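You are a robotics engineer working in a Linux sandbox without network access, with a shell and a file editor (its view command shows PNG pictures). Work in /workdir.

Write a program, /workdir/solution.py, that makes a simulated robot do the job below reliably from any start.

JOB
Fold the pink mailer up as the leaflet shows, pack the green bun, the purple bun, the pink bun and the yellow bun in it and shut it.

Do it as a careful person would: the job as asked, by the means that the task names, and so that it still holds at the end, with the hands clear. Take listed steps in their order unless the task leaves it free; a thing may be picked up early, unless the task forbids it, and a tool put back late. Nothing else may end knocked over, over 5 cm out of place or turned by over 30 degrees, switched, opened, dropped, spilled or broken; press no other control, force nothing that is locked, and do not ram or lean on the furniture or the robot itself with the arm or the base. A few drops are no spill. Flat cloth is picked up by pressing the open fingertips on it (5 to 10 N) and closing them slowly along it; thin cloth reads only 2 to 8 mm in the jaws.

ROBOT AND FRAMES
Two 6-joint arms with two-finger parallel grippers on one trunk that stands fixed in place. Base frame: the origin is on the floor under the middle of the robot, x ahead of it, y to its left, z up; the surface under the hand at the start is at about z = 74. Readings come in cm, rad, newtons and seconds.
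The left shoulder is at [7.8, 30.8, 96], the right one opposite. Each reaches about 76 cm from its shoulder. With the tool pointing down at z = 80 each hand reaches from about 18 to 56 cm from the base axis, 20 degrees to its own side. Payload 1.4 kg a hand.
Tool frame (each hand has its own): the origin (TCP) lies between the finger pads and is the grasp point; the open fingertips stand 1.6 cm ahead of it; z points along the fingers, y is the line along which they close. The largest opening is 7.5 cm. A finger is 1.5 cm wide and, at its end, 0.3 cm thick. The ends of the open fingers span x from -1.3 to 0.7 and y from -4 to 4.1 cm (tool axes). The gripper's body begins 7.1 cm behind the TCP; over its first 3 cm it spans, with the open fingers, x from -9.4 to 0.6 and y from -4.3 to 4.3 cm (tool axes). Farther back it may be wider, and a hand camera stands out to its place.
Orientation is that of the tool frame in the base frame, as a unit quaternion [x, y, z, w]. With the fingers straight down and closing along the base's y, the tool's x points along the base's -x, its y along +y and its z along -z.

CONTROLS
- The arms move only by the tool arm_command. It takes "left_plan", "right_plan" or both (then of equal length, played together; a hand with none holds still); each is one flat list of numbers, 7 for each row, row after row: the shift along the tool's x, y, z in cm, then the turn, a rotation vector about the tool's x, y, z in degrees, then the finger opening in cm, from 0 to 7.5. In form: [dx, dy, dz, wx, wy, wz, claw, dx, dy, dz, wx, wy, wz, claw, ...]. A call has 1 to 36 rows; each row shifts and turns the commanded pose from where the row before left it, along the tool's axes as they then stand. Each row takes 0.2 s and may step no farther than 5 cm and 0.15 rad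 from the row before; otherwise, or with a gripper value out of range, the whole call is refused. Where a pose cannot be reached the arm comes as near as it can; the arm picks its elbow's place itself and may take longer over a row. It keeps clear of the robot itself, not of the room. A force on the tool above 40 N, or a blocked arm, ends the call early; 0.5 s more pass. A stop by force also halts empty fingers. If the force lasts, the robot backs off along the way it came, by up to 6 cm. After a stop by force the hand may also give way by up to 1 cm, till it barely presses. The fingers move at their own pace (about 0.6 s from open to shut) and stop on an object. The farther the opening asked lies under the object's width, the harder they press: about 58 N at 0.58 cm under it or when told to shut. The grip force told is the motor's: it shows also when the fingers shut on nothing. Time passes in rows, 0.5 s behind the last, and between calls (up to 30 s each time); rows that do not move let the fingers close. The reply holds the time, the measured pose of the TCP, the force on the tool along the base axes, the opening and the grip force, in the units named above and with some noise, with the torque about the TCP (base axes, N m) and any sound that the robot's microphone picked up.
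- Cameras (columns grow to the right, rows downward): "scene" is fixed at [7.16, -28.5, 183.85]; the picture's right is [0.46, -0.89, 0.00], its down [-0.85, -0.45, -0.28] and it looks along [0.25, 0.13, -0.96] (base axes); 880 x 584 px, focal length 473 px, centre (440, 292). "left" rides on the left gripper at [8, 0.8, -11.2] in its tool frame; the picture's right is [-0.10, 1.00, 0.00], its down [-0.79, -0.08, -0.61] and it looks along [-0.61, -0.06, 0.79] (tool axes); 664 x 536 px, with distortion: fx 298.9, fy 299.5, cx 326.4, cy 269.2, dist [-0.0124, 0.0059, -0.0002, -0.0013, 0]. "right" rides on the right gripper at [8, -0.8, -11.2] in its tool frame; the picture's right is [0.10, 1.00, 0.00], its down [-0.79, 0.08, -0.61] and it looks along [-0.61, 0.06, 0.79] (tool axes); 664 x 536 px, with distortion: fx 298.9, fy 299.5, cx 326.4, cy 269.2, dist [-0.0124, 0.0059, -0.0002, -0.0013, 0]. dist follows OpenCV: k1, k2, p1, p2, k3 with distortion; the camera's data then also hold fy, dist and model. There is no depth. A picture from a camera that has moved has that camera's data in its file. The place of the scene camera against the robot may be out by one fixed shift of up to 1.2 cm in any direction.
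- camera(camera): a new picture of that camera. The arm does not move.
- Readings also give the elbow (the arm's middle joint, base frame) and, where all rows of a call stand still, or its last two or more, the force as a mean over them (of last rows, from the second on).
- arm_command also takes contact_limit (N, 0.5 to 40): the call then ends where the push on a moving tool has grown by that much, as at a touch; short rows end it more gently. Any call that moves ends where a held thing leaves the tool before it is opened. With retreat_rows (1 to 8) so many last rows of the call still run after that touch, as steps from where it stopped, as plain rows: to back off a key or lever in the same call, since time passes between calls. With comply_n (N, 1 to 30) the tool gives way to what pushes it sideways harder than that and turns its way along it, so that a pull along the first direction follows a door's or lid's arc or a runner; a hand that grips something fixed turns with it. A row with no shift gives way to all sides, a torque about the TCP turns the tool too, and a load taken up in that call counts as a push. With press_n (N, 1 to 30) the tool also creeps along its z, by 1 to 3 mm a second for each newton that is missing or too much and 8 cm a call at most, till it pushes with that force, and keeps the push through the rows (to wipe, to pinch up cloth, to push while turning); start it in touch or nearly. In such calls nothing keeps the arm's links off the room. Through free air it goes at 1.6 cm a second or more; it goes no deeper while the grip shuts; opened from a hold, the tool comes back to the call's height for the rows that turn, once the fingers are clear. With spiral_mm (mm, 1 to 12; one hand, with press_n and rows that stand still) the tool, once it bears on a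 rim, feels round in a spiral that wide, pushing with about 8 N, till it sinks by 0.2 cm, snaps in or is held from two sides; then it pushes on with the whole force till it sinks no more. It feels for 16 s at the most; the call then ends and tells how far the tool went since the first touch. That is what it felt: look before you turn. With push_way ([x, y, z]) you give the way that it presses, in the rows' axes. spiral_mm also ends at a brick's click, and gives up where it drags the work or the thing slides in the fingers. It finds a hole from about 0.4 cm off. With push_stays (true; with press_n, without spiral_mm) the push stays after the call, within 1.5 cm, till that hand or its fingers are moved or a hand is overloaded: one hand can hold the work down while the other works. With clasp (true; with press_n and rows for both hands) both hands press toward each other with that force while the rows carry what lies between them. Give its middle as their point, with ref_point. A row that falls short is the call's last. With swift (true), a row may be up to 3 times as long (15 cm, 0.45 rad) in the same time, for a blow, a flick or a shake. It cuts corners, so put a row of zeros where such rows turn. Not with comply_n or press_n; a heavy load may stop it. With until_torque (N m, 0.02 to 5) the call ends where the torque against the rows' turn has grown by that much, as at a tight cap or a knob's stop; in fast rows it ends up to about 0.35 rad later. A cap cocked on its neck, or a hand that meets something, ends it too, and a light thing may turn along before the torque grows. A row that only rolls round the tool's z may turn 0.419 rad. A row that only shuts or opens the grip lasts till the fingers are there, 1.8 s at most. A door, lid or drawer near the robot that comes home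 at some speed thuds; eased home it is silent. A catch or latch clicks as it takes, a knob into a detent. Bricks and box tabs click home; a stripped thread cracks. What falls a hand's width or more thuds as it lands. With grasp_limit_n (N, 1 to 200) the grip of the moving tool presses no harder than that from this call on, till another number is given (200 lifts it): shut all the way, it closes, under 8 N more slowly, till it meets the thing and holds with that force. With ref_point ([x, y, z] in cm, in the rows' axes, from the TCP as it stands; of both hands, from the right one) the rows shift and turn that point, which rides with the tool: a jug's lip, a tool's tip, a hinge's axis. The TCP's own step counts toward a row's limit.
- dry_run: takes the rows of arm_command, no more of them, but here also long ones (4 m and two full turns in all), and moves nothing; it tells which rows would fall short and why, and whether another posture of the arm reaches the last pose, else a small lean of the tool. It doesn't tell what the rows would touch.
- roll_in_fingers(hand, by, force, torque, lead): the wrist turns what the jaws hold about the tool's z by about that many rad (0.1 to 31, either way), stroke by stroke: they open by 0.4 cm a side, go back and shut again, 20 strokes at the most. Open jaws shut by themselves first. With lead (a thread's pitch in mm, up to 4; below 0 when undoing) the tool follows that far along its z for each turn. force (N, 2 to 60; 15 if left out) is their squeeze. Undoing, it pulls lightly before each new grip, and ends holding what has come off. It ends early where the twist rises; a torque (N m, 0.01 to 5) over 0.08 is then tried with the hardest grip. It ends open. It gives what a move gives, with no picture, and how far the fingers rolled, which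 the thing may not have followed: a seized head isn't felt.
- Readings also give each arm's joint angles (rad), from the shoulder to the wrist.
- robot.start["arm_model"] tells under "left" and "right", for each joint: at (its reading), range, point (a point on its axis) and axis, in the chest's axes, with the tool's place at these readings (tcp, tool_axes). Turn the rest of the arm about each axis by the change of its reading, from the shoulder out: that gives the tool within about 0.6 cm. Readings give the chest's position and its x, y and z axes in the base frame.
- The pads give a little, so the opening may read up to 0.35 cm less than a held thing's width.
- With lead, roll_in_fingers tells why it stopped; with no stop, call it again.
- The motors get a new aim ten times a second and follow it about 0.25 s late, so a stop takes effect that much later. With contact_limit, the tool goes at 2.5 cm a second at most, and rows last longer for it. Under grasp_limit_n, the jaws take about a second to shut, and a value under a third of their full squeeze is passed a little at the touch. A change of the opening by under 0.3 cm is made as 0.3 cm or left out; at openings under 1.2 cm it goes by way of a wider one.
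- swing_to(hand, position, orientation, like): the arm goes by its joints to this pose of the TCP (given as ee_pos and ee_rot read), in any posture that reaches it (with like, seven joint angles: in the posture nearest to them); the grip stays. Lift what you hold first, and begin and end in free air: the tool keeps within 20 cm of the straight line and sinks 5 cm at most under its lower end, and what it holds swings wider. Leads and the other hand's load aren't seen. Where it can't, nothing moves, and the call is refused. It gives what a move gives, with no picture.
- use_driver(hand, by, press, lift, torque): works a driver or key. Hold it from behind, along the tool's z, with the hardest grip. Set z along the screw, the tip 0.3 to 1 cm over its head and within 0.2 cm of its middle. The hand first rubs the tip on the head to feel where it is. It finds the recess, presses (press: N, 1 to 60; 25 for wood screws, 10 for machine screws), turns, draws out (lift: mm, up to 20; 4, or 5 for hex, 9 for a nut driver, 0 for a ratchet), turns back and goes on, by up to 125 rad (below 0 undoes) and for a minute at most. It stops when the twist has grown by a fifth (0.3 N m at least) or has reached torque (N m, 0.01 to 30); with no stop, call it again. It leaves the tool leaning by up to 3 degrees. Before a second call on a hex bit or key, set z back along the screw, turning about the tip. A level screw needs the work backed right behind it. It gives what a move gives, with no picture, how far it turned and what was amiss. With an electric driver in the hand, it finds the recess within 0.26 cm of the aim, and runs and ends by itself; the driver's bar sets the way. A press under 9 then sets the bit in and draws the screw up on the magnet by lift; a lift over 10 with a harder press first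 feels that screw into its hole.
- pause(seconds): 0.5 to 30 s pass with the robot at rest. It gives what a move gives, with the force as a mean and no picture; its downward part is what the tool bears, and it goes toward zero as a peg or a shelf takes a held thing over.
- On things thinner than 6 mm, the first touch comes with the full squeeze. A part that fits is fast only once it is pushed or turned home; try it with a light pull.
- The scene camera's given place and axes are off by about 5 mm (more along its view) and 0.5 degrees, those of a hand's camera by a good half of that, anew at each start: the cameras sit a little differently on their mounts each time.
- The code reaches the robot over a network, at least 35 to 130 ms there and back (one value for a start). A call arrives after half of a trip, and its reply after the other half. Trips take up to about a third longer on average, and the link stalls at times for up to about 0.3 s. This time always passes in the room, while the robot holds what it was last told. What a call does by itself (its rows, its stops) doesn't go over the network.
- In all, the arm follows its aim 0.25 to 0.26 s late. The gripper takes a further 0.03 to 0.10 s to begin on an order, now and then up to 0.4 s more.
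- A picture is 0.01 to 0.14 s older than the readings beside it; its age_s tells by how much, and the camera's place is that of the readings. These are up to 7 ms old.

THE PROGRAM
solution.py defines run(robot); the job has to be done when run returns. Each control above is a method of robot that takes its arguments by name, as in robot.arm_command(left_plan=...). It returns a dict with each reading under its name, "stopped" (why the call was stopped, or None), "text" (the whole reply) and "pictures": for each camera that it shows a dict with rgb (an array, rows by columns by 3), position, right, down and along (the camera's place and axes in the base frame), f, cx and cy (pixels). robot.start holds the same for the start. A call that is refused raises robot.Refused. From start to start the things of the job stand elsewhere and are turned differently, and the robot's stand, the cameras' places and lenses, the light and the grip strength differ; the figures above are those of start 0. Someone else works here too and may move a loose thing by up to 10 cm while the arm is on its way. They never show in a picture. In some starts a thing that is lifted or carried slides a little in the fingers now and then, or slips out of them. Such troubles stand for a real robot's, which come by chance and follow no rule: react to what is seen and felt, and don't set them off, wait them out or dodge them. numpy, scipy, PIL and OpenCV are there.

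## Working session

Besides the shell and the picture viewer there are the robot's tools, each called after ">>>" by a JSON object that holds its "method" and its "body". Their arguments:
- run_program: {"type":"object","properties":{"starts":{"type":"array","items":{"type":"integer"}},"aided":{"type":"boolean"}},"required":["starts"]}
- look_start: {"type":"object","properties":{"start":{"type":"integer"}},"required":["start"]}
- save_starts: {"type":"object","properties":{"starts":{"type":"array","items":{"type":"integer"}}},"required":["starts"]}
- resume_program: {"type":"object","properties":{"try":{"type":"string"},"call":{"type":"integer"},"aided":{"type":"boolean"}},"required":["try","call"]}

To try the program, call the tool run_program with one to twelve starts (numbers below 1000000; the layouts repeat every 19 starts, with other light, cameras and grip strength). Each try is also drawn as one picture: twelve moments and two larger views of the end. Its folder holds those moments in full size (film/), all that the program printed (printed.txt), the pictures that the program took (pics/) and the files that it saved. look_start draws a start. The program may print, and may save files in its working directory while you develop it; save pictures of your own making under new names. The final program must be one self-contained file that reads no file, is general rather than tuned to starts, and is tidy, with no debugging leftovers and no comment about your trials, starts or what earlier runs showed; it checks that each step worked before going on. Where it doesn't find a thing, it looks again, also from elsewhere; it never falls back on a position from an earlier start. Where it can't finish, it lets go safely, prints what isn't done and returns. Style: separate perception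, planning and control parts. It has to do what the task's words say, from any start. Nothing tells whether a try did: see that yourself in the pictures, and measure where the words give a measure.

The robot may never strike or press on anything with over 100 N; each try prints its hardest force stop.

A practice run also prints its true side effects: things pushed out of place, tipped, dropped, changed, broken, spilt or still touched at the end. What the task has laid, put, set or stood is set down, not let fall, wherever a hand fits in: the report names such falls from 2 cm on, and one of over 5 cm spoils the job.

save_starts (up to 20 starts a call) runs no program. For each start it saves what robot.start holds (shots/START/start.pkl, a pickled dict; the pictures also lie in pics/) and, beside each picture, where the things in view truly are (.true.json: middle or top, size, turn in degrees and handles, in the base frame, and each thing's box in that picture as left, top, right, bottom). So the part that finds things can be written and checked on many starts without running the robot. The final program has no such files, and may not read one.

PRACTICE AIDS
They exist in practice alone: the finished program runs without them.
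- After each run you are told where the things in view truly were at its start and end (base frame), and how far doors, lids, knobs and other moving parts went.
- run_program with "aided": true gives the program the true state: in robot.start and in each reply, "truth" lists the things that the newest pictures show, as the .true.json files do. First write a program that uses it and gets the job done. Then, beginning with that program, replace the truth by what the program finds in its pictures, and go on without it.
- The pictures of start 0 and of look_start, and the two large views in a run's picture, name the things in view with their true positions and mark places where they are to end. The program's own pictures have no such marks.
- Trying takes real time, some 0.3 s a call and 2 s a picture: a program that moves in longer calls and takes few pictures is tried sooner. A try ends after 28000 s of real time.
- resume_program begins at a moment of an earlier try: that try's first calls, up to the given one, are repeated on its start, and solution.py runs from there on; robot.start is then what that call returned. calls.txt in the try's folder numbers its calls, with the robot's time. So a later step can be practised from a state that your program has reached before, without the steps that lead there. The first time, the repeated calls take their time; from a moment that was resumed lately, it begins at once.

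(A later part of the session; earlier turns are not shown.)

```bash
cd /workdir/dev; cat src/30_vision* src/32_track*
```

```text
# ======================================================================== perception

class View:
    """A picture with its lens, its pose and its colours as log ratios, which shade leaves alone."""

    def __init__(self, name, picture):
        self.name = name
        self.rgb = np.asarray(picture["rgb"])[..., :3]
        self.size = self.rgb.shape[:2]
        self.f = float(picture["f"])
        self.lens = np.array([[self.f, 0, picture["cx"]], [0, picture.get("fy", self.f), picture["cy"]], [0, 0, 1.0]])
        self.dist = np.array(picture.get("dist", np.zeros(5)), float)
        u, _, v = np.linalg.svd(np.stack([picture["right"], picture["down"], picture["along"]], 1))
        self.told = shift(*picture["position"])
        self.told[:3, :3] = u @ v
        self.pose = self.told
        logs = np.log(cv2.GaussianBlur(self.rgb.astype(np.float32), (0, 0), 0.8) + 6)
        self.red, self.blue, self.light = logs[..., 0] - logs[..., 1], logs[..., 2] - logs[..., 1], logs.mean(2)
        self.read = self.pink = self.wood = self.dull = self.paper = None

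    def rays(self, pixels):
        flat = cv2.undistortPoints(np.asarray(pixels, float).reshape(-1, 1, 2), self.lens, self.dist)[:, 0]
        return np.c_[flat, np.ones(len(flat))]

    def project(self, points, pose=None):
        """Pixels and depths of points given in the base frame."""
        local = apply(inverse(self.pose if pose is None else pose), points)
        depth = np.maximum(local[..., 2], 1e-3)
        x, y = np.clip(local[..., 0] / depth, -3, 3), np.clip(local[..., 1] / depth, -3, 3)
        k1, k2, p1, p2, k3 = self.dist
        r2 = x * x + y * y
        gain = 1 + r2 * (k1 + r2 * (k2 + r2 * k3))
        x, y = x * gain + 2 * p1 * x * y + p2 * (r2 + 2 * x * x), y * gain + p1 * (r2 + 2 * y * y) + 2 * p2 * x * y
        return np.stack([self.lens[0, 0] * x + self.lens[0, 2], self.lens[1, 1] * y + self.lens[1, 2]], -1), local[..., 2]

    def holds(self, pixels, border=4):
        return ((pixels > border) & (pixels < np.array(self.size[::-1]) - 1 - border)).all(-1)

    def card_colour(self):
        """The card's colour in this picture, or None if there is next to none of it."""
        pink = (self.red > 0.16) & (self.red < 0.6) & (self.blue > -0.19) & (self.light > np.log(70))
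        if pink.sum() < 1500:
            return None
        return [float(np.median(layer[pink])) for layer in (self.red, self.blue, self.light)]

    def classify(self, card):
        """Mark card, table top and the dull grey of the robot, given the card's colour."""
        red, blue, light = self.red - card[0], self.blue - card[1], self.light - card[2]
        pink = np.exp(-(np.maximum(np.maximum(-red, red - 0.15), 0) / 0.13) ** 4 - (blue / 0.17) ** 4)
        self.pink = (pink * np.clip((light + 1.2) / 0.3, 0, 1)).astype(np.float32)
        self.wood = ((blue < -0.22) & (red > -0.25)).astype(np.float32)
        self.dull = ((red < -0.15) & (blue > -0.22) & (light < -0.45)).astype(np.float32)
        self.paper = ((red < -0.17) & (blue > -0.22) & (light > -0.1)).astype(np.float32)

    def card_mask(self):
        colour = self.card_colour()
        if colour is None:
            return np.zeros(self.size, np.uint8)
        mask = (np.hypot(self.red - colour[0], self.blue - colour[1]) < 0.14) & (self.light > colour[2] - 0.75)
        return cv2.morphologyEx(mask.astype(np.uint8), cv2.MORPH_OPEN, np.ones((3, 3)))


def sample(layer, pixels):
    return map_coordinates(layer, [pixels[..., 1], pixels[..., 0]], order=1, mode="nearest")


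def meet_level(camera, rays, height):
    """Where rays of a camera meet a level plane, and their depths."""
    way = rays @ camera[:3, :3].T
    depth = (height - camera[2, 3]) / np.minimum(way[:, 2], -0.05)
    return camera[:3, 3] + way * depth[:, None], depth


def card_border(view):
    """Points on the border of the card's pink face, but for where the grey hand hides it."""
    colour, mask = view.card_colour(), view.card_mask()
    _, labels, stats, _ = cv2.connectedComponentsWithStats(mask)
    mask = np.isin(labels, 1 + np.flatnonzero(stats[1:, cv2.CC_STAT_AREA] > 1000)).astype(np.uint8)
    rims = [c[:, 0] for c in cv2.findContours(mask, cv2.RETR_LIST, cv2.CHAIN_APPROX_NONE)[0] if len(c) > 12]
    if not rims:
        return np.zeros((0, 2))
    points = np.vstack(rims).astype(float)
    points = points[view.holds(points)]
    down, across = np.gradient(cv2.GaussianBlur(mask.astype(np.float32), (0, 0), 1.5))
    outward = -np.c_[sample(across, points), sample(down, points)]
    outward /= np.linalg.norm(outward, axis=1)[:, None] + 1e-9
    steps = np.arange(-3, 3.01, 0.25)
    bright = cv2.GaussianBlur(view.rgb[..., 0].astype(np.float32) + view.rgb[..., 2], (0, 0), 0.7)
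    profile = sample(bright, points[:, None] + steps[:, None] * outward[:, None])
    fall = np.maximum(profile[:, :-2] - profile[:, 2:], 0) ** 3 + 1e-6
    points = points + outward * ((fall * steps[1:-1]).sum(1) / fall.sum(1))[:, None]
    beyond = points + 5 * outward
    grey = (sample(view.red, beyond) < colour[0] - 0.15) & (sample(view.light, beyond) < colour[2] - 0.45)
    return points[~grey & (profile[:, 2] > 1.15 * profile[:, -3])]


def search_blank(views):
    """Rough place of the flat blank from one or more pictures, and the share of it that is seen."""
    cell = 0.5
    xs, ys = np.arange(-15, 100, cell), np.arange(-85, 85, cell)
    ground = np.stack(np.meshgrid(xs, ys, [TABLE + CARD], indexing="ij"), -1)[:, :, 0]
    votes = np.zeros(ground.shape[:2], np.float32)
    for view in views:
        colour = view.card_colour()
        if colour is not None:
            wood = (view.blue < colour[1] - 0.2) & (view.red > 0.08)
            pixels, depth = view.project(ground)
            votes += sample(view.card_mask().astype(np.float32) - wood, pixels) * (view.holds(pixels) & (depth > 1))
    reach = np.arange(-32, 32.01, cell)
    patch = np.stack(np.meshgrid(reach, reach, [0], indexing="ij"), -1)[:, :, 0]
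    best = (0.0, None)
    for yaw in range(-90, 91, 2):
        distance = BLANK.distance(apply(turn("z", -yaw), patch))
        stencil = ((distance < 0) * 1.0 - ((distance > 0) & (distance < 3))).astype(np.float32)
        score = cv2.matchTemplate(np.clip(votes, -1, 1), stencil, cv2.TM_CCORR) / np.abs(stencil).sum()
        i, j = np.unravel_index(score.argmax(), score.shape)
        if score[i, j] > best[0]:
            best = (float(score[i, j]), on_table(xs[i] + 32, ys[j] + 32, yaw))
    return best[1], best[0]


def fit_camera_to_blank(view, blank, rough):
    """The camera pose that puts the card's border on the flat blank's outline.

    Returns the pose, its covariance and the share of the border that fits.
    """
    border = card_border(view)
    if len(border) < 150:
        return view.pose, None, 0.0
    rays = view.rays(border[::max(1, len(border) // 700)])
    first = inverse(blank) @ view.pose

    def miss(camera):
        points, depth = meet_level(camera, rays, CARD)
        return BLANK.distance(points) * view.f / depth

    def refine(camera):
        x = np.zeros(6)
        for scale, stiffness in ((8, 4), (3, 1.5), (1.2, 0.3), (0.6, 0.1)):
            fit = least_squares(lambda y: np.r_[miss(camera @ twist(y)), y * stiffness], x, loss="cauchy",
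                                f_scale=scale, ftol=1e-4, max_nfev=25)
            x = fit.x
        camera = camera @ twist(x)
        return float(np.mean(np.abs(miss(camera)) < 1.0)), camera, fit.jac

    guesses = [first]
    if rough:
        steps = np.arange(-8, 8.1, 2)
        tried = [first @ twist((0, 0, 0, a, b, c)) for a in steps for b in steps for c in steps[1:-1:2]]
        tried.sort(key=lambda camera: np.minimum(np.abs(miss(camera)), 12).mean())
        guesses += tried[:4]
    share, camera, slope = max((refine(g) for g in guesses), key=lambda found: found[0])
    return blank @ camera, 4.0 * np.linalg.inv(slope.T @ slope + 1e-6 * np.eye(6)), share


FINGERTIPS = np.array([(0.66, -3.86, TIP), (0.66, 3.86, TIP)])


def find_fingertips(views, mount):
    """Image-plane places of the ends of both open fingers, seen against the card or the table."""
    coloured = np.max([cv2.GaussianBlur(v.rgb[..., 0].astype(np.float32), (0, 0), 0.6) / np.exp(v.card_colour()[2])
                       for v in views], axis=0)
    found = []
    for u, v in np.round(views[0].project(FINGERTIPS, mount)[0]).astype(int):
        patch = cv2.resize(coloured[v - 25:v + 30, u - 30:u + 30], None, fx=4, fy=4, interpolation=cv2.INTER_LINEAR)
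        dark = patch < np.percentile(patch, 3) + 0.5 * (np.percentile(patch, 60) - np.percentile(patch, 3))
        _, labels, stats, _ = cv2.connectedComponentsWithStats(dark.astype(np.uint8))
        rows, columns = np.nonzero(labels == 1 + stats[1:, cv2.CC_STAT_AREA].argmax())
        if rows.min() < 8 or rows.max() < patch.shape[0] - 2:
            return None
        end = rows < rows.min() + 12
        found.append((u - 30 + (columns[end].mean() - 1.5) / 4, v - 25 + (rows.min() - 2) / 4))
    return views[0].rays(found)[:, :2]


def _rims():
    """Points on the rims of all panels: panel, point, outward way, the panel beyond it or -1 at a cut edge."""
    names, rows = list(SHAPES), []
    for index, polygon in enumerate(SHAPES.values()):
        turning = np.sign(cv2.contourArea(polygon.astype(np.float32), oriented=True))
        for point, way in zip(*along_rim(polygon, 0.6)):
            out = turning * np.array([way[1], -way[0]])
            beyond = [i for i, name in enumerate(names) if i != index and
                      cv2.pointPolygonTest(SHAPES[name].astype(np.float32), tuple(point + 0.14 * out), False) > 0]
            rows.append((index, *point, *out, beyond[0] if beyond else -1))
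    rows = np.array(rows)
    return rows[:, 0].astype(int), rows[:, 1:3], rows[:, 3:5], rows[:, 5].astype(int)


RIM_PANEL, RIM_POINT, RIM_OUT, RIM_BEYOND = _rims()
FACES = [ConvexHull(polygon).equations for polygon in SHAPES.values()]


class Outline:
    """The edges of the modelled mailer that a camera should see, and how they look in its picture."""

    def __init__(self, view, mailer, only=SHAPES):
        self.view = view
        frames, eye = mailer.frames(), view.pose[:3, 3]
        eyes = np.einsum("kji,kj->ki", frames[:, :3, :3], eye - frames[:, :3, 3])
        above = eyes[:, 2] > CARD / 2
        cut = RIM_BEYOND < 0
        toward = eyes[RIM_PANEL] - np.c_[RIM_POINT, np.full(len(cut), CARD / 2)]
        side_shows = cut & (np.einsum("ij,ij->i", toward[:, :2], RIM_OUT) > 0.3 * np.linalg.norm(toward, axis=1))
        tucked = [name for name in mailer.locked() if name.endswith("ear")]
        wanted = np.isin(RIM_PANEL, [list(SHAPES).index(name) for name in only if name not in tucked])
        near = np.flatnonzero(wanted & (cut | (above[RIM_PANEL] != above[RIM_BEYOND])))
        far = np.flatnonzero(wanted & side_shows)
        rim, is_far = np.r_[near, far], np.r_[np.zeros(len(near), bool), np.ones(len(far), bool)]
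        self.panel = RIM_PANEL[rim]
        up = np.where(above[self.panel] != is_far, 1.0, -1.0)
        self.flat = np.c_[RIM_POINT[rim], CARD / 2 * (1 + up)]
        out = np.c_[RIM_OUT[rim], np.zeros(len(rim))]
        points = self.points(frames)
        self.pixels, depth = view.project(points)
        way = view.project(self.points(frames, np.cross(out, (0, 0, 0.05))))[0] - self.pixels
        self.length = np.minimum(np.linalg.norm(way, axis=1) / 0.05 * depth / view.f, 1.0)
        self.normal = way[:, ::-1] * (1, -1) / (np.linalg.norm(way, axis=1)[:, None] + 1e-9)
        darker = np.where(side_shows[rim, None], np.outer(-up, (0, 0, 1)), out)
        darker = view.project(self.points(frames, 0.05 * darker))[0] - self.pixels
        self.normal *= np.sign(np.einsum("ij,ij->i", darker, self.normal))[:, None]
        self.scale = view.f / np.maximum(depth, 1)
        keep = view.holds(self.pixels, 6) & (depth > 4) & (self.length > 0.25) & ~self._hidden(frames, eyes, points)
        on_card = self._crossings(frames, eyes, points + 0.15 * up[:, None] * frames[self.panel, :3, 2])[0]
        keep &= ~is_far | on_card.any(0)
        for name in ("panel", "flat", "pixels", "normal", "length", "scale"):
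            setattr(self, name, getattr(self, name)[keep])

    def points(self, frames, offset=0.0):
        return np.einsum("nij,nj->ni", frames[self.panel, :3, :3], self.flat + offset) + frames[self.panel, :3, 3]

    def _crossings(self, frames, eyes, points):
        """For each panel and point: does the line of sight meet the panel, and how far before the point."""
        meets, before = [], []
        for frame, eye, face in zip(frames, eyes, FACES):
            way = apply(inverse(frame), points) - eye
            share = (CARD / 2 - eye[2]) / np.where(np.abs(way[:, 2]) < 1e-6, 1e-6, way[:, 2])
            hit = eye[:2] + way[:, :2] * share[:, None]
            meets.append(((hit @ face[:, :2].T + face[:, 2]).max(1) < 0) & (share > 0))
            before.append((1 - share) * np.linalg.norm(way, axis=1))
        return np.array(meets) & (np.arange(len(frames))[:, None] != self.panel), np.array(before)

    def _hidden(self, frames, eyes, points):
        meets, before = self._crossings(frames, eyes, points)
        return (meets & (before > 0.35)).any(0)

    def strengths(self, reach):
        """Offsets along each edge's normal (pixels), and how much each looks like the card's border."""
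        steps = np.arange(-reach - 3, reach + 8.1, 1.0)
        pixels = self.pixels[:, None] + steps[:, None] * self.normal[:, None]
        light, pink, dull = (sample(layer, pixels) for layer in (self.view.light, self.view.pink, self.view.dull))

        def at(layer, offset):
            return layer[:, 3 + offset:layer.shape[1] - 8 + offset]

        fall = at(light, -1) - at(light, 1)
        change = np.maximum(fall, -0.5 * fall) + 0.12 * (at(pink, -1) - at(pink, 1))
        change = np.where(self.view.holds(at(pixels, 0), 2), change, 0)
        padded = np.pad(change, ((0, 0), (1, 1)), mode="edge")
        peak = (change >= padded[:, :-2]) & (change >= padded[:, 2:])
        bend = np.minimum(padded[:, :-2] - 2 * change + padded[:, 2:], -1e-6)
        offsets = at(steps[None], 0) + np.clip(0.5 * (padded[:, :-2] - padded[:, 2:]) / bend, -0.5, 0.5)
        robot = np.minimum(at(dull, 4), at(dull, 8))
        return offsets, peak * np.clip((change - 0.04) / 0.16, 0, 1) * at(pink, -3) * (1 - robot)

    def covered(self):
        """Edge points before which there is neither card nor table."""
        inside = self.pixels - 3 * self.normal
        return sample(self.view.pink, inside) + sample(self.view.wood, inside) < 0.3

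    def support(self, slack=0.12):
        """How well the picture bears out each edge point, from 0 to 1."""
        spread = np.hypot(0.9, slack * self.scale)[:, None]
        offsets, strength = self.strengths(int(2.5 * spread.max(initial=1)) + 1)
        return (strength * np.exp(-0.5 * (offsets / spread) ** 2)).max(1, initial=0)


def silhouette_score(views, mailer):
    """Card less table inside the mailer's silhouette, in square cm."""
    score = 0.0
    corners = [apply(mailer.frame(name), np.c_[polygon, np.full(len(polygon), CARD / 2)]) for name, polygon in SHAPES.items()]
    for view in views:
        pixels, depth = view.project(np.vstack(corners))
        mask = np.zeros(view.votes.shape, np.uint8)
        for polygon in np.split(np.round((pixels - 1.5) * 4).astype(np.int32), np.cumsum([len(c) for c in corners[:-1]])):
            cv2.fillPoly(mask, [polygon], 1, shift=4)
        score += float((view.votes * mask).sum()) * (4 * np.linalg.norm(view.pose[:3, 3] - view.centre) / view.f) ** 2
    return score


def search_mailer(views, mailer):
    """The place on the table, within a hand's width or two, at which the silhouette fits best."""
    for view in views:
        view.votes = cv2.resize(view.pink - view.wood, None, fx=0.25, fy=0.25, interpolation=cv2.INTER_AREA)
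        view.centre = mailer.pose[:3, 3]
    for step in (6, 4, 3, 2, 1.2, 0.7, 0.4):
        tried = [mailer.moved(mailer.pose @ shift(step * i, step * j, 0) @ turn("z", 2.5 * step * k))
                 for i in (0, -1, 1) for j in (0, -1, 1) for k in (0, -1, 1)]
        mailer = max(tried, key=lambda m: silhouette_score(views, m))
    return mailer


def scan_crease(views, mailer, name, angles):
    """The angle of one crease that the pictures bear out best, and the length of edge (cm) that speaks for it."""
    carried = [n for n in SHAPES if name in lineage(n)]
    scores = []
    for angle in angles:
        outlines = [Outline(view, mailer.folded({name: angle}), carried) for view in views]
        scores.append(sum(0.6 * ((o.support(0.18) - 0.3) * o.length)[~o.covered()].sum() for o in outlines))
    return float(angles[int(np.argmax(scores))]), max(scores)


class Fit:
    """The mailer's model pulled onto the edges in some pictures.

    Unknowns: the mailer's place on the table, its creases, and a small error of each camera's pose.
    """
    CAMERA_SPREAD = np.array([0.12, 0.12, 0.12, 0.3, 0.3, 0.3])

    def __init__(self, views, mailer, spreads, place_spread=(0.7, 0.7, 2.0), reaches=(0.9, 0.6, 0.35, 0.2, 0.12, 0.1)):
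        self.views, self.first, self.names = views, mailer, list(spreads)
        self.told = [view.pose for view in views]
        spread = np.concatenate([place_spread, list(spreads.values())] + [self.CAMERA_SPREAD] * len(views))
        x = np.zeros(len(spread))
        for reach in reaches:
            slope, miss = self._linearise(x, spread, reach)
            normal = slope.T @ slope + np.eye(len(x))
            x = x + spread * np.linalg.solve(normal, slope.T @ miss - x / spread)
        self.mailer, cameras = self._model(x)
        doubt = spread * np.sqrt(np.diag(np.linalg.inv(normal)))
        self.place_doubt, self.doubt = doubt[:3], dict(zip(self.names, doubt[3:]))
        self.camera_errors = x[3 + len(self.names):].reshape(-1, 6)
        support, panels = [], []
        for view, camera, told in zip(views, cameras, self.told):
            view.pose = camera
            outline = Outline(view, self.mailer)
            support.append(outline.support()[~outline.covered()])
            panels.append(outline.panel[~outline.covered()])
            view.pose = told
        self.cameras, self.support, self.panels = cameras, np.concatenate(support), np.concatenate(panels)

    def share(self, names=SHAPES):
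        """The share of these panels' visible edges that was found, and the length of those edges (cm)."""
        chosen = self.support[np.isin(self.panels, [list(SHAPES).index(n) for n in names])]
        return (float(chosen.mean()) if len(chosen) else 0.0), 0.6 * len(chosen)

    def _model(self, x):
        angles = {name: self.first.angles[name] + change for name, change in zip(self.names, x[3:])}
        mailer = self.first.folded(angles).moved(self.first.pose @ shift(x[0], x[1], 0) @ turn("z", x[2]))
        return mailer, [told @ twist(e) for told, e in zip(self.told, x[3 + len(self.names):].reshape(-1, 6))]

    def _linearise(self, x, spread, reach):
        mailer, cameras = self._model(x)
        nudged = [self._model(x + 0.01 * spread * e) for e in np.eye(len(x))]
        nudged = [(m.frames(), c) for m, c in nudged]
        slopes, misses = [], []
        for i, view in enumerate(self.views):
            view.pose = cameras[i]
            outline = Outline(view, mailer)
            view.pose = self.told[i]
            width = np.hypot(1.0, reach * outline.scale)[:, None]
            offsets, strength = outline.strengths(int(min(2.5 * width.max(initial=1), 45)) + 1)
            weights = strength * np.exp(-0.5 * (offsets / width) ** 2)
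            total = weights.sum(1) + 1e-9
            miss = (weights * offsets).sum(1) / total
            scatter = (weights * (offsets - miss[:, None]) ** 2).sum(1) / total
            trust = np.sqrt(outline.length * total / (total + 0.3) / (1 + (0.08 * outline.scale) ** 2 + 2 * scatter)) / 1.5
            moved = np.array([view.project(outline.points(frames), c[i])[0] - outline.pixels for frames, c in nudged])
            slopes.append(np.einsum("knj,nj->nk", moved, outline.normal) / 0.01 * trust[:, None])
            misses.append(miss * trust)
        return np.vstack(slopes), np.concatenate(misses)
```

```bash
cd /workdir/dev; cat src/33_things* src/35_room* src/37_plan*
```

```text
LEAFLET_WIDTH, LEAFLET_HEIGHT, LEAFLET_LEAN = 42.0, 30.6, 29.5


def leaflet_points(flat):
    """Points (across, up) of the leaning leaflet, from the middle of its foot."""
    return apply(turn("y", LEAFLET_LEAN), np.c_[np.zeros(len(flat)), flat])


def find_leaflet(views):
    """Where the middle of the leaflet's foot stands: its white margin is to be brighter than what is round it."""
    corners = np.array([(-1, 0), (1, 0), (1, 2), (-1, 2)]) * (LEAFLET_WIDTH / 2, LEAFLET_HEIGHT / 2)
    rim, ways = along_rim(corners, 2.5)
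    out = ways[:, ::-1] * (1, -1)
    best, steps = np.array([66.0, 0.0, 0.0]), [np.arange(-n, n + 1) for n in (9, 17, 4)]
    for size in (2.0, 0.8, 0.3):
        grid = best + np.stack(np.meshgrid(*steps), -1).reshape(-1, 3) * (size, size, 2.5 * size)
        poses = np.array([on_table(*g) for g in grid])
        score = np.zeros(len(grid))
        for view in views:
            paper = cv2.morphologyEx(view.paper, cv2.MORPH_CLOSE, np.ones((7, 7)))
            seen = []
            for sign in (-1, 1):
                points = np.einsum("kij,nj->kni", poses[:, :3, :3], leaflet_points(rim + sign * size * out))
                pixels, depth = view.project(points + poses[:, None, :3, 3])
                seen.append((sample(paper, pixels), sample(view.wood, pixels), view.holds(pixels) & (depth > 5)))
            (inner, bare, known), (outer, table, known_too) = seen
            score += ((inner * (1 - outer) * (1 + table) - bare) * known * known_too).sum(1)
        best, steps = grid[score.argmax()], [np.arange(-3, 4)] * 3
    return on_table(*best), float(score.max())


def leaflet_dots(pose):
    """Points all over the leaflet and its prop."""
    across = np.linspace(-LEAFLET_WIDTH / 2, LEAFLET_WIDTH / 2, 25)
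    face = leaflet_points(np.array([(y, h) for y in across for h in np.linspace(0.3, LEAFLET_HEIGHT, 18)]))
    ends = [(x, y, z) for y in across[[0, -1]] for x in np.arange(2, 17, 2) for z in np.arange(0.3, 1.7 * x, 2) if z < 18]
    return apply(pose, np.vstack([face, ends]))


def find_table_edge(views):
    """The least x at which the table top is seen."""
    xs, ys = np.arange(6, 40, 0.5), np.arange(-55, 55, 1.0)
    ground = np.stack(np.meshgrid(xs, ys, [TABLE], indexing="ij"), -1)[:, :, 0]
    most = np.zeros(len(xs))
    for view in views:
        pixels, depth = view.project(ground)
        most = np.maximum(most, ((sample(view.wood, pixels) > 0.5) & view.holds(pixels) & (depth > 5)).sum(1))
    return float(xs[np.argmax(most > 12)])


# ======================================================================== planning: what is in the way

class Solid:
    """A union of convex parts, each given by its corners."""

    def __init__(self, parts):
        planes = [np.unique(ConvexHull(p).equations.round(5), axis=0) for p in parts]
        self.starts = np.cumsum([0] + [len(p) for p in planes[:-1]])
        self.planes = np.vstack(planes)
        self.corners = np.vstack(parts)

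    def distance(self, points):
        """Distance of each point, below 0 inside (a little too small beyond the edges)."""
        heights = self.planes[:, :3] @ points.T + self.planes[:, 3:]
        return np.maximum.reduceat(heights, self.starts, axis=0).min(0)


def _finger():
    """One finger in the tool's frame with its pad at y = 0, from slices (z, least x, thickness)."""
    slices = [(TIP, -1.3, 0.3), (-1.3, -3.6, 0.95), (-3.0, -6.0, 1.7), (-4.2, -9.2, 2.6), (-6.6, -9.9, 2.6)]
    rings = [block((x, 0.65), (0, thick), [z]) for z, x, thick in slices]
    return Solid([np.vstack(pair) for pair in zip(rings, rings[1:])])


FINGER = _finger()
PALM = Solid([block((-9.4, 0.6), (-4.3, 4.3), (-7.1, -9.0)), block((-7.6, -1.2), (-3.2, 3.2), (-9.0, -20.0)),
              block((-9.5, -7.6), (-2, 2), (-9.0, -10.5)), block((-1.2, 8.0), (-1.2, 1.2), (-11.6, -12.6)),
              apply(shift(8.45, 0, -12) @ turn("y", -38), block((-1.2, 1.2), (-2.0, 2.0), (-1.2, 1.2)))])
PLATE = Solid([block((-12, 16.2), (-43.5, 43.5), (79, 86.3)), block((2, 8), (-3, 3), (86, 190))])
PAD = 0.17


def hand_corners(width):
    finger = FINGER.corners + (0, width / 2 + PAD, 0)
    return np.vstack([PALM.corners, finger, finger * (1, -1, 1)])


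def arm_balls(frames):
    """Centres and radii of balls that cover the arm behind the hand."""
    chains = [(1, (0, 0, 0), (0, 0, 26.4), 4.8, 5), (2, (-6, 0, 0), (-6, 0, 24.5), 4.2, 7), (3, (-2, 0, 7.4), (-8, 0, 7.4), 4.0, 3)]
    centres = np.vstack([apply(frames[i], np.linspace(a, b, n)) for i, a, b, _, n in chains])
    return centres, np.concatenate([[radius] * n for *_, radius, n in chains])


def hand_balls(pose, width):
    """Rough cover of the hand, for keeping the two hands apart."""
    y = width / 2 + 1
    balls = np.array([(-0.5, s * (y - 0.6), 0.3, 1.6) for s in (1, -1)] + [(-2, s * y, -2.5, 2.8) for s in (1, -1)]
                     + [(x, s * max(y, 2), -6, 3.3) for s in (1, -1) for x in (-1.7, -7.3)]
                     + [(-4.4, 0, z, 4.0) for z in (-10, -13.5, -17)] + [(3, 0, -11.8, 2.0), (8.2, 0, -11.8, 2.6)])
    return apply(pose, balls[:, :3]), balls[:, 3]


def gap_to_points(pose, width, points, fingers=True):
    """Least distance from the hand to any of the points; card between the pads doesn't count."""
    local = apply(inverse(pose), points)
    local = local[(np.abs(local - (0, 0, -9)) < (13, 10, 14)).all(1)]
    if not len(local):
        return 3.0
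    gap = PALM.distance(local).min()
    local[:, 1] = np.abs(local[:, 1]) - width / 2 - PAD
    local = local[(local[:, 1] > (0.25 if width < 1 else -3)) | (local[:, 2] < -6.6)]
    return min(gap, FINGER.distance(local).min()) if fingers and len(local) else gap


def gap_to_balls(centres, radii, points, sizes=0.0):
    square = (centres ** 2).sum(1)[:, None] + (points ** 2).sum(1) - 2 * centres @ points.T
    if np.isscalar(sizes):
        return float((np.sqrt(np.maximum(square.min(1), 0)) - radii).min()) - sizes
    return float((np.sqrt(np.maximum(square, 0)) - radii[:, None] - sizes).min())


def whole_arm_balls(frames, width):
    return tuple(np.concatenate(pair) for pair in zip(arm_balls(frames), hand_balls(frames[-1], width)))


def joint_margin(q):
    return -90.0 if q is None else float(np.degrees(np.minimum(q - JOINT_LOW, JOINT_HIGH - q).min()))


class Room:
    """What one arm has to keep clear of: the table, the robot's own stand and other arm, and things given as points."""

    def __init__(self, cal, points, other_arm=None, load=0.0):
        self.cal, self.points, self.other_arm, self.load = cal, points, other_arm, load

    def gaps(self, q, width):
        frames = self.cal.frames(q)
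        pose = frames[-1]
        centres, radii = whole_arm_balls(frames, width)
        corners = apply(pose, hand_corners(width))
        gaps = {"table": min(corners[:, 2].min(), (centres[:15, 2] - radii[:15]).min(), pose[2, 3] - 0.6 * self.load) - TABLE,
                "stand": min(PLATE.distance(corners).min(), (PLATE.distance(centres[5:]) - radii[5:]).min()) - 0.5,
                "hand": gap_to_points(pose, width, self.points),
                "arm": gap_to_balls(centres[:15], radii[:15], self.points)}
        if self.load:
            gaps["load"] = gap_to_balls(pose[None, :3, 3], self.load, self.points)
        if self.other_arm is not None:
            gaps["other arm"] = gap_to_balls(centres, radii, *self.other_arm) - 1.0
        return gaps

    def gap(self, q, width):
        return min(self.gaps(q, width).values())

    def _free(self, a, b, width, ends, safe):
        """The postures and their gaps along a straight joint-space line, or None if it isn't free."""
        span = float(np.abs(b - a) @ (45, 45, 35, 25, 20, 12)) + 1e-9
        way, s = [], 0.0
        while True:
            q = a + (b - a) * s
            gap = self.gap(q, width)
            need = min([safe] + [g - 0.2 + 4 * np.linalg.norm(q - end) for end, g in ends])
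            if gap < need:
                return None
            way.append((q, gap))
            if s == 1.0:
                return way
            s = min(1.0, s + float(np.clip(1.5 * gap, 1.0, 4.0)) / span)

    def _detours(self, q):
        pose = self.cal.frames(q)[-1]
        inward = np.r_[0.4 * ((30, 32 * SIDE[self.cal.hand]) - pose[:2, 3]), 14]
        tried = [shift(0, 0, up) @ pose @ shift(0, 0, -back) for up, back in ((5, 0), (11, 0), (20, 0), (0, 2), (0, 5), (0, 10), (3, 3), (8, 8))]
        tried += [shift(*inward) @ pose, shift(-7, 0, 8) @ pose, shift(0, 8 * SIDE[self.cal.hand], 7) @ pose]
        return [self.cal.joints_for(p) for p in tried]

    def route(self, begin, end, width):
        """Postures, each with its gap, along a free way between two postures; None if none is found."""
        for safe in (2.5, 1.4, 0.6):
            way = self._route(begin, end, width, safe)
            if way is not None:
                return way
        return None

    def _route(self, begin, end, width, safe):
        ends = [(q, self.gap(q, width)) for q in (begin, end)]
        direct = self._free(begin, end, width, ends, safe)
        if direct is not None:
            return direct
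        hand, random = self.cal.hand, np.random.default_rng(0)
        nodes = self._detours(begin) + self._detours(end) + self._detours((begin + end) / 2)
        nodes += [self.cal.joints_for(place((x, y * SIDE[hand], 104), aim((0.4, 0, -1), (-1, 0, 0)))) for x, y in ((30, 42), (34, 22))]
        edges = {}
        for _ in range(4):
            nodes = [q for q in nodes if joint_margin(q) > 1 and self.gap(q, width) > 0.4 * safe]
            points = np.array([begin, end] + nodes)
            lengths = np.linalg.norm(points[:, None] - points, axis=2) + 0.05
            while True:
                for (i, j), way in edges.items():
                    lengths[i, j] *= way is not None
                before = dijkstra(lengths, indices=0, return_predecessors=True)[1]
                path = [1]
                while path[-1] > 0:
                    path.append(before[path[-1]])
                if path[-1] < 0:
                    break
                steps = list(zip(path[:0:-1], path[-2::-1]))
                for i, j in sorted(steps, key=lambda step: step[1] != 1):
                    if (i, j) not in edges:
                        edges[i, j] = self._free(points[i], points[j], width, ends, safe)
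                    if edges[i, j] is None:
                        break
                else:
                    return [stop for step in steps for stop in edges[step]]
            nodes += [q + random.normal(0, 0.3, 6) for q in (begin, end, (begin + end) / 2) for _ in range(8)]
        return None


# ======================================================================== planning: holds and places

def rest_after(peak):
    """The angle to which a crease springs back after it has been held at this one."""
    return 0.625 * (peak - 6)


def between(a, b, count):
    """States of the mailer from just after a up to b."""
    return [Mailer(blend(a.pose, b.pose, s), {n: a.angles[n] + s * (b.angles[n] - a.angles[n]) for n in SHAPES})
            for s in np.arange(1, count + 1) / count]


def mirrored(hand, x, y, yaw):
    """A place on the table that is given for the right hand."""
    return on_table(x, -SIDE[hand] * y, -SIDE[hand] * yaw)


class Grip:
    """A hand's hold on both faces of a flap, given on the flat blank for the right hand."""

    def __init__(self, hand, panel, point, way, camera_way):
        flip = np.array([1, -SIDE[hand], 1])
        self.hand, self.panel = hand, panel
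        self.local = place(flip * (*point, CARD / 2), aim(flip * (*way, 0), flip * (*camera_way, 0)))

    def pose(self, mailer):
        return mailer.frame(self.panel) @ self.local


def ear_grip(hand, wall, slant=38, high=4.25, out=3.5):
    """From the side, slanting down toward the wall's crease, with the camera on that crease's side."""
    x = 1 if wall == "back" else -1
    return Grip(hand, "%s %s ear" % (hand, wall), (x * (HALF_DEPTH + high), -12.5 - out), (-x * sind(slant), cosd(slant)), (-x, 0))


def wall_grip(hand):
    """From above on the front wall, toward the hand's own end."""
    return Grip(hand, "front", (-HALF_DEPTH - 4.9, -9.3), (cosd(10), sind(10)), (0, -1))


def wing_grip(hand, slant=42):
    """From the side, slanting down, with the camera below."""
    return Grip(hand, hand + " wing", (17.4, -15.4), (-sind(slant), cosd(slant)), (-1, 0))


def tuck_grip(hand, slant=60):
    """From the side, slanting down, with the camera below."""
    return Grip(hand, "tuck", (25.4, -9.2), (-cosd(slant), sind(slant)), (0, -1))


def upright(hand, roll=0, forward=0, inward=0):
    """Tool pointing down, rolled so that its camera goes outward, with its tip leaning forward and inward."""
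    s = SIDE[hand]
    return turn("x", -s * inward) @ turn("y", -forward) @ aim((0, 0, -1), (-cosd(roll), s * sind(roll), 0))


class World:
    """What is known of the things on the table, and how well a move would fit among them."""
    AMPLE = 1.5

    def __init__(self, cal):
        self.cal = cal
        self.mailer = None
        self.leaflet = np.zeros((0, 3))
        self.table_edge = 26.0
        self.buns = {}

    def things(self, without=()):
        return np.vstack([self.leaflet] + [apply(pose, BUN_DOTS) for name, pose in self.buns.items() if name not in without])

    def arm(self, hand, pose, width):
        q = self.cal[hand].joints_for(pose)
        return None if q is None else whole_arm_balls(self.cal[hand].frames(q), width)

    def hand_score(self, hand, mailer, pose, width=0.0, other_arm=None, touching=False, without=()):
        """About the least room (cm) that the arm has; ten degrees to a joint's end count as one cm."""
        q = self.cal[hand].joints_for(pose)
        margin = joint_margin(q)
        if margin < -10:
            return margin / 10
        card = mailer.dots(without)
        card = card[apply(inverse(pose), card)[:, 2] < (-1.5 if touching else -0.5)]
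        gaps = Room(self.cal[hand], np.vstack([card, self.things(without)]), other_arm).gaps(q, width)
        gaps["hand"] += 1.0
        gaps["table"] += 2.0 if touching else 0.5
        return min(self.AMPLE, margin / 10, *gaps.values())

    def reach_score(self, hand, mailer, poses):
        """The same for a hand whose room at the mailer itself doesn't depend on where that stands."""
        card, room, scores = mailer.dots()[::3], Room(self.cal[hand], self.things()), [self.AMPLE]
        for pose in poses:
            q = self.cal[hand].joints_for(pose)
            scores.append(joint_margin(q) / 10)
            if scores[-1] > -1:
                gaps = dict(room.gaps(q, 2.0), table=self.AMPLE)
                scores += [*gaps.values(), gap_to_balls(*arm_balls(self.cal[hand].frames(q)), card)]
        return min(scores)

    def stand_score(self, mailer):
        """The least room (cm) between the mailer and the other things or the table's edge."""
        dots = mailer.dots()[::2]
        base = apply(mailer.pose, DOTS["base"][:4])
        near = cKDTree(self.things()).query(dots, distance_upper_bound=4)[0].min() - 1.0
        return min(self.AMPLE, near, PLATE.distance(dots).min(), base[:, 0].min() - self.table_edge + 1.5)

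    def best_stand(self, hand, wish, score):
        """The place near the wished one (given for the right hand) that `score` likes best."""
        def rated(change):
            return score(mirrored(hand, *(np.array(wish) + change))) - 0.02 * np.linalg.norm(change * (1, 0.7, 0.4))

        change = np.zeros(3)
        for step in (4.0, 2.0, 2.0, 1.0, 1.0):
            steps = [np.array(s) * (1, 2, 3) * step for s in itertools.product((0, -1, 1), repeat=3) if np.abs(s).sum() < 3]
            change = max((change + s for s in steps), key=rated)
        note("stand", np.array(wish), np.array(wish) + change, "%.2f" % score(mirrored(hand, *(np.array(wish) + change))))  # DEV
        return mirrored(hand, *(np.array(wish) + change))

    def held_score(self, grip, states, approach=0.0):
        """Room for a hand that holds a flap through these states, and for its way to the first."""
        wing = [grip.hand + " wing"] * ("back" in grip.panel)
        scores = [min(self.hand_score(grip.hand, m, grip.pose(m), without=wing), self.stand_score(m)) for m in states]
        if approach:
            scores.append(self.hand_score(grip.hand, states[0], grip.pose(states[0]) @ shift(0, 0, -approach), 3.0))
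        return min(scores)


POKE_WIDTH, POKE_LEAN, SCOOP_ANGLE, SCOOP_WIDTH = 5.0, 8.0, 48.0, 2.4


def poke_pose(hand, mailer, out, height):
    """The outer finger's tip beside the back ear's end, `out` from the ear's crease."""
    s = SIDE[hand]
    return mailer.pose @ place((7.9, s * (12.5 + out), height), upright(hand, inward=POKE_LEAN), (0, s * (POKE_WIDTH / 2 + PAD), TIP))


def scoop_poses(grip, mailer):
    """Beside the raised ear, and with the ear between the fingers."""
    pose = grip.pose(mailer.folded({grip.panel: SCOOP_ANGLE}))
    return shift(*mailer.pose[:3, :3] @ (0, 4 * SIDE[grip.hand], 0)) @ pose, pose


def lift_states(grip, mailer, peak):
    return [mailer.folded({"back": a, grip.panel: SCOOP_ANGLE - a / 5}) for a in (0, peak / 2, peak)]


def crease_states(grip, mailer, peak):
    """On the way to a deep fold the held ear is bent back a little, which keeps the hand off the table."""
    wall = HINGES[grip.panel][0]
    return [mailer.folded({wall: a, grip.panel: -14 * np.clip((a - peak + 40) / 40, 0, 1)}) for a in (90, peak - 32, peak - 16, peak)]


PUSHES = {"back ear": ((7.15, 15.7), (104, 50), (50, 50)), "front ear": ((-7.15, 15.7), (55, 58), (70, 47)),
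          "wing": ((16.6, 15.6), (100, 45), (45, 40))}
SHUT_TIPS = block((-1.3, 0.65), (-0.47, 0.47), [TIP])


def handed(hand, pose):
    """A pose that is given for the right hand, mirrored for the left."""
    flip = np.diag([1, -SIDE[hand], 1, 1])
    return flip @ pose @ flip


def touch_pose(frame, spot, attitude):
    """The shut fingertips against a panel's outer face, at a spot given on the flat blank."""
    attitude, middle = shift(*-attitude[:3, 3]) @ attitude, SHUT_TIPS.mean(0)
    ahead = (apply(attitude, SHUT_TIPS - middle) @ frame[:3, 2]).max()
    return place(apply(frame, (*spot, -ahead)), attitude, middle)


def push_pose(hand, mailer, kind, angle):
    """On an ear or a wing that is folded by this angle. The table gives the spot, and the tool's heading and slope at first and last."""
    flap, share = hand + " " + kind, np.clip(angle / 150, 0, 1)
    (x, y), first, last = PUSHES[kind]
    heading, slope = (1 - share, share) @ np.array([first, last])
    attitude = handed(hand, turn("z", heading) @ aim((cosd(slope), 0, -sind(slope)), (0, 0, -1)) @ turn("z", 108))
    return touch_pose(mailer.folded({flap: angle}).frame(flap), (x, SIDE[hand] * y), mailer.pose @ attitude)


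def lid_row(hand, mailer, lid, on_lid, lean, opening):
    """The rear fingertip on the lid, so far from the tuck's crease."""
    point = apply(Mailer(np.eye(4), dict(mailer.angles, lid=lid)).frame("lid"), (21.41 - on_lid, 0, 0))
    return mailer.pose @ place(point, upright(hand, 90, lean), (-0.3, SIDE[hand] * (opening / 2 + PAD), TIP)), opening


def tuck_row(hand, mailer, lid, tuck, on_lid, on_tuck):
    """The same with the front fingertip on the tuck."""
    state = Mailer(np.eye(4), dict(mailer.angles, lid=lid, tuck=tuck))
    span = apply(state.frame("lid"), (21.41 - on_lid, 0, 0)) - apply(state.frame("tuck"), (21.41 + on_tuck, 0, 0))
    return lid_row(hand, mailer, lid, on_lid, np.degrees(np.arctan2(span[2], span[0])), np.linalg.norm(span) - 2 * PAD)


def end_state(hand, mailer, outer, rolled):
    """The mailer with one end's outer wall raised and its inner wall rolled over by so much in all."""
    return mailer.folded({hand + " outer": outer, hand + " top": rolled / 2, hand + " inner": rolled / 2})


def end_push_row(hand, mailer, outer, rolled, reach, lean, along=-0.5):
    """The shut fingertips under the inner wall, `reach` beyond its crease."""
    s = SIDE[hand]
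    point = apply(inverse(mailer.pose) @ end_state(hand, mailer, outer, rolled).frame(hand + " inner"), (along, s * (19.8 + reach), 0))
    return mailer.pose @ place(point, upright(hand, 0, 28, lean), (-0.3, -s * 0.47, TIP)), 0.0


def roll_row(hand, mailer, outer, rolled, reach, along=-0.5):
    """One fingertip on the inner wall, `reach` beyond its crease, and the other on the outer wall."""
    s = SIDE[hand]
    inner = apply(inverse(mailer.pose) @ end_state(hand, mailer, outer, rolled).frame(hand + " inner"), (along, s * (19.8 + reach), 0))
    low = min(4.3, inner[2])
    inward, up = HALF_LENGTH + CARD / 2 + low * cosd(outer) - s * inner[1], inner[2] - low
    lean = np.degrees(np.arctan2(up, inward))
    span = np.hypot(inward, up) - 0.4 * sind(lean)
    return mailer.pose @ place(inner, upright(hand, 0, 28, lean), (-0.3, -s * (span / 2 + 0.3 * sind(lean)), TIP)), span


ROLL = ((82, 40, 4.4), (84, 55, 4.4), (85, 75, 4.4), (85, 95, 4.4), (85, 110, 4.5), (85, 125, 4.7), (86, 140, 5.0), (87, 155, 5.3),
        (88, 162, 5.3))


def seat_pose(hand, mailer, height):
    """The shut fingertips over the top of a rolled end wall."""
    return mailer.pose @ place((0, SIDE[hand] * 12.3, height), upright(hand, 0, 28), (0.65, 0, TIP))


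def watch_poses(hand, point):
    """Places from which the hand's camera has the point well in view."""
    for around, height, far in itertools.product((50, 70, 30, 90), (24, 30), (20, 14)):
        way = np.array([cosd(around), -SIDE[hand] * sind(around), 0])
        yield place(point - far * way + (0, 0, height), aim(0.45 * way + (0, 0, -1), -way))
```

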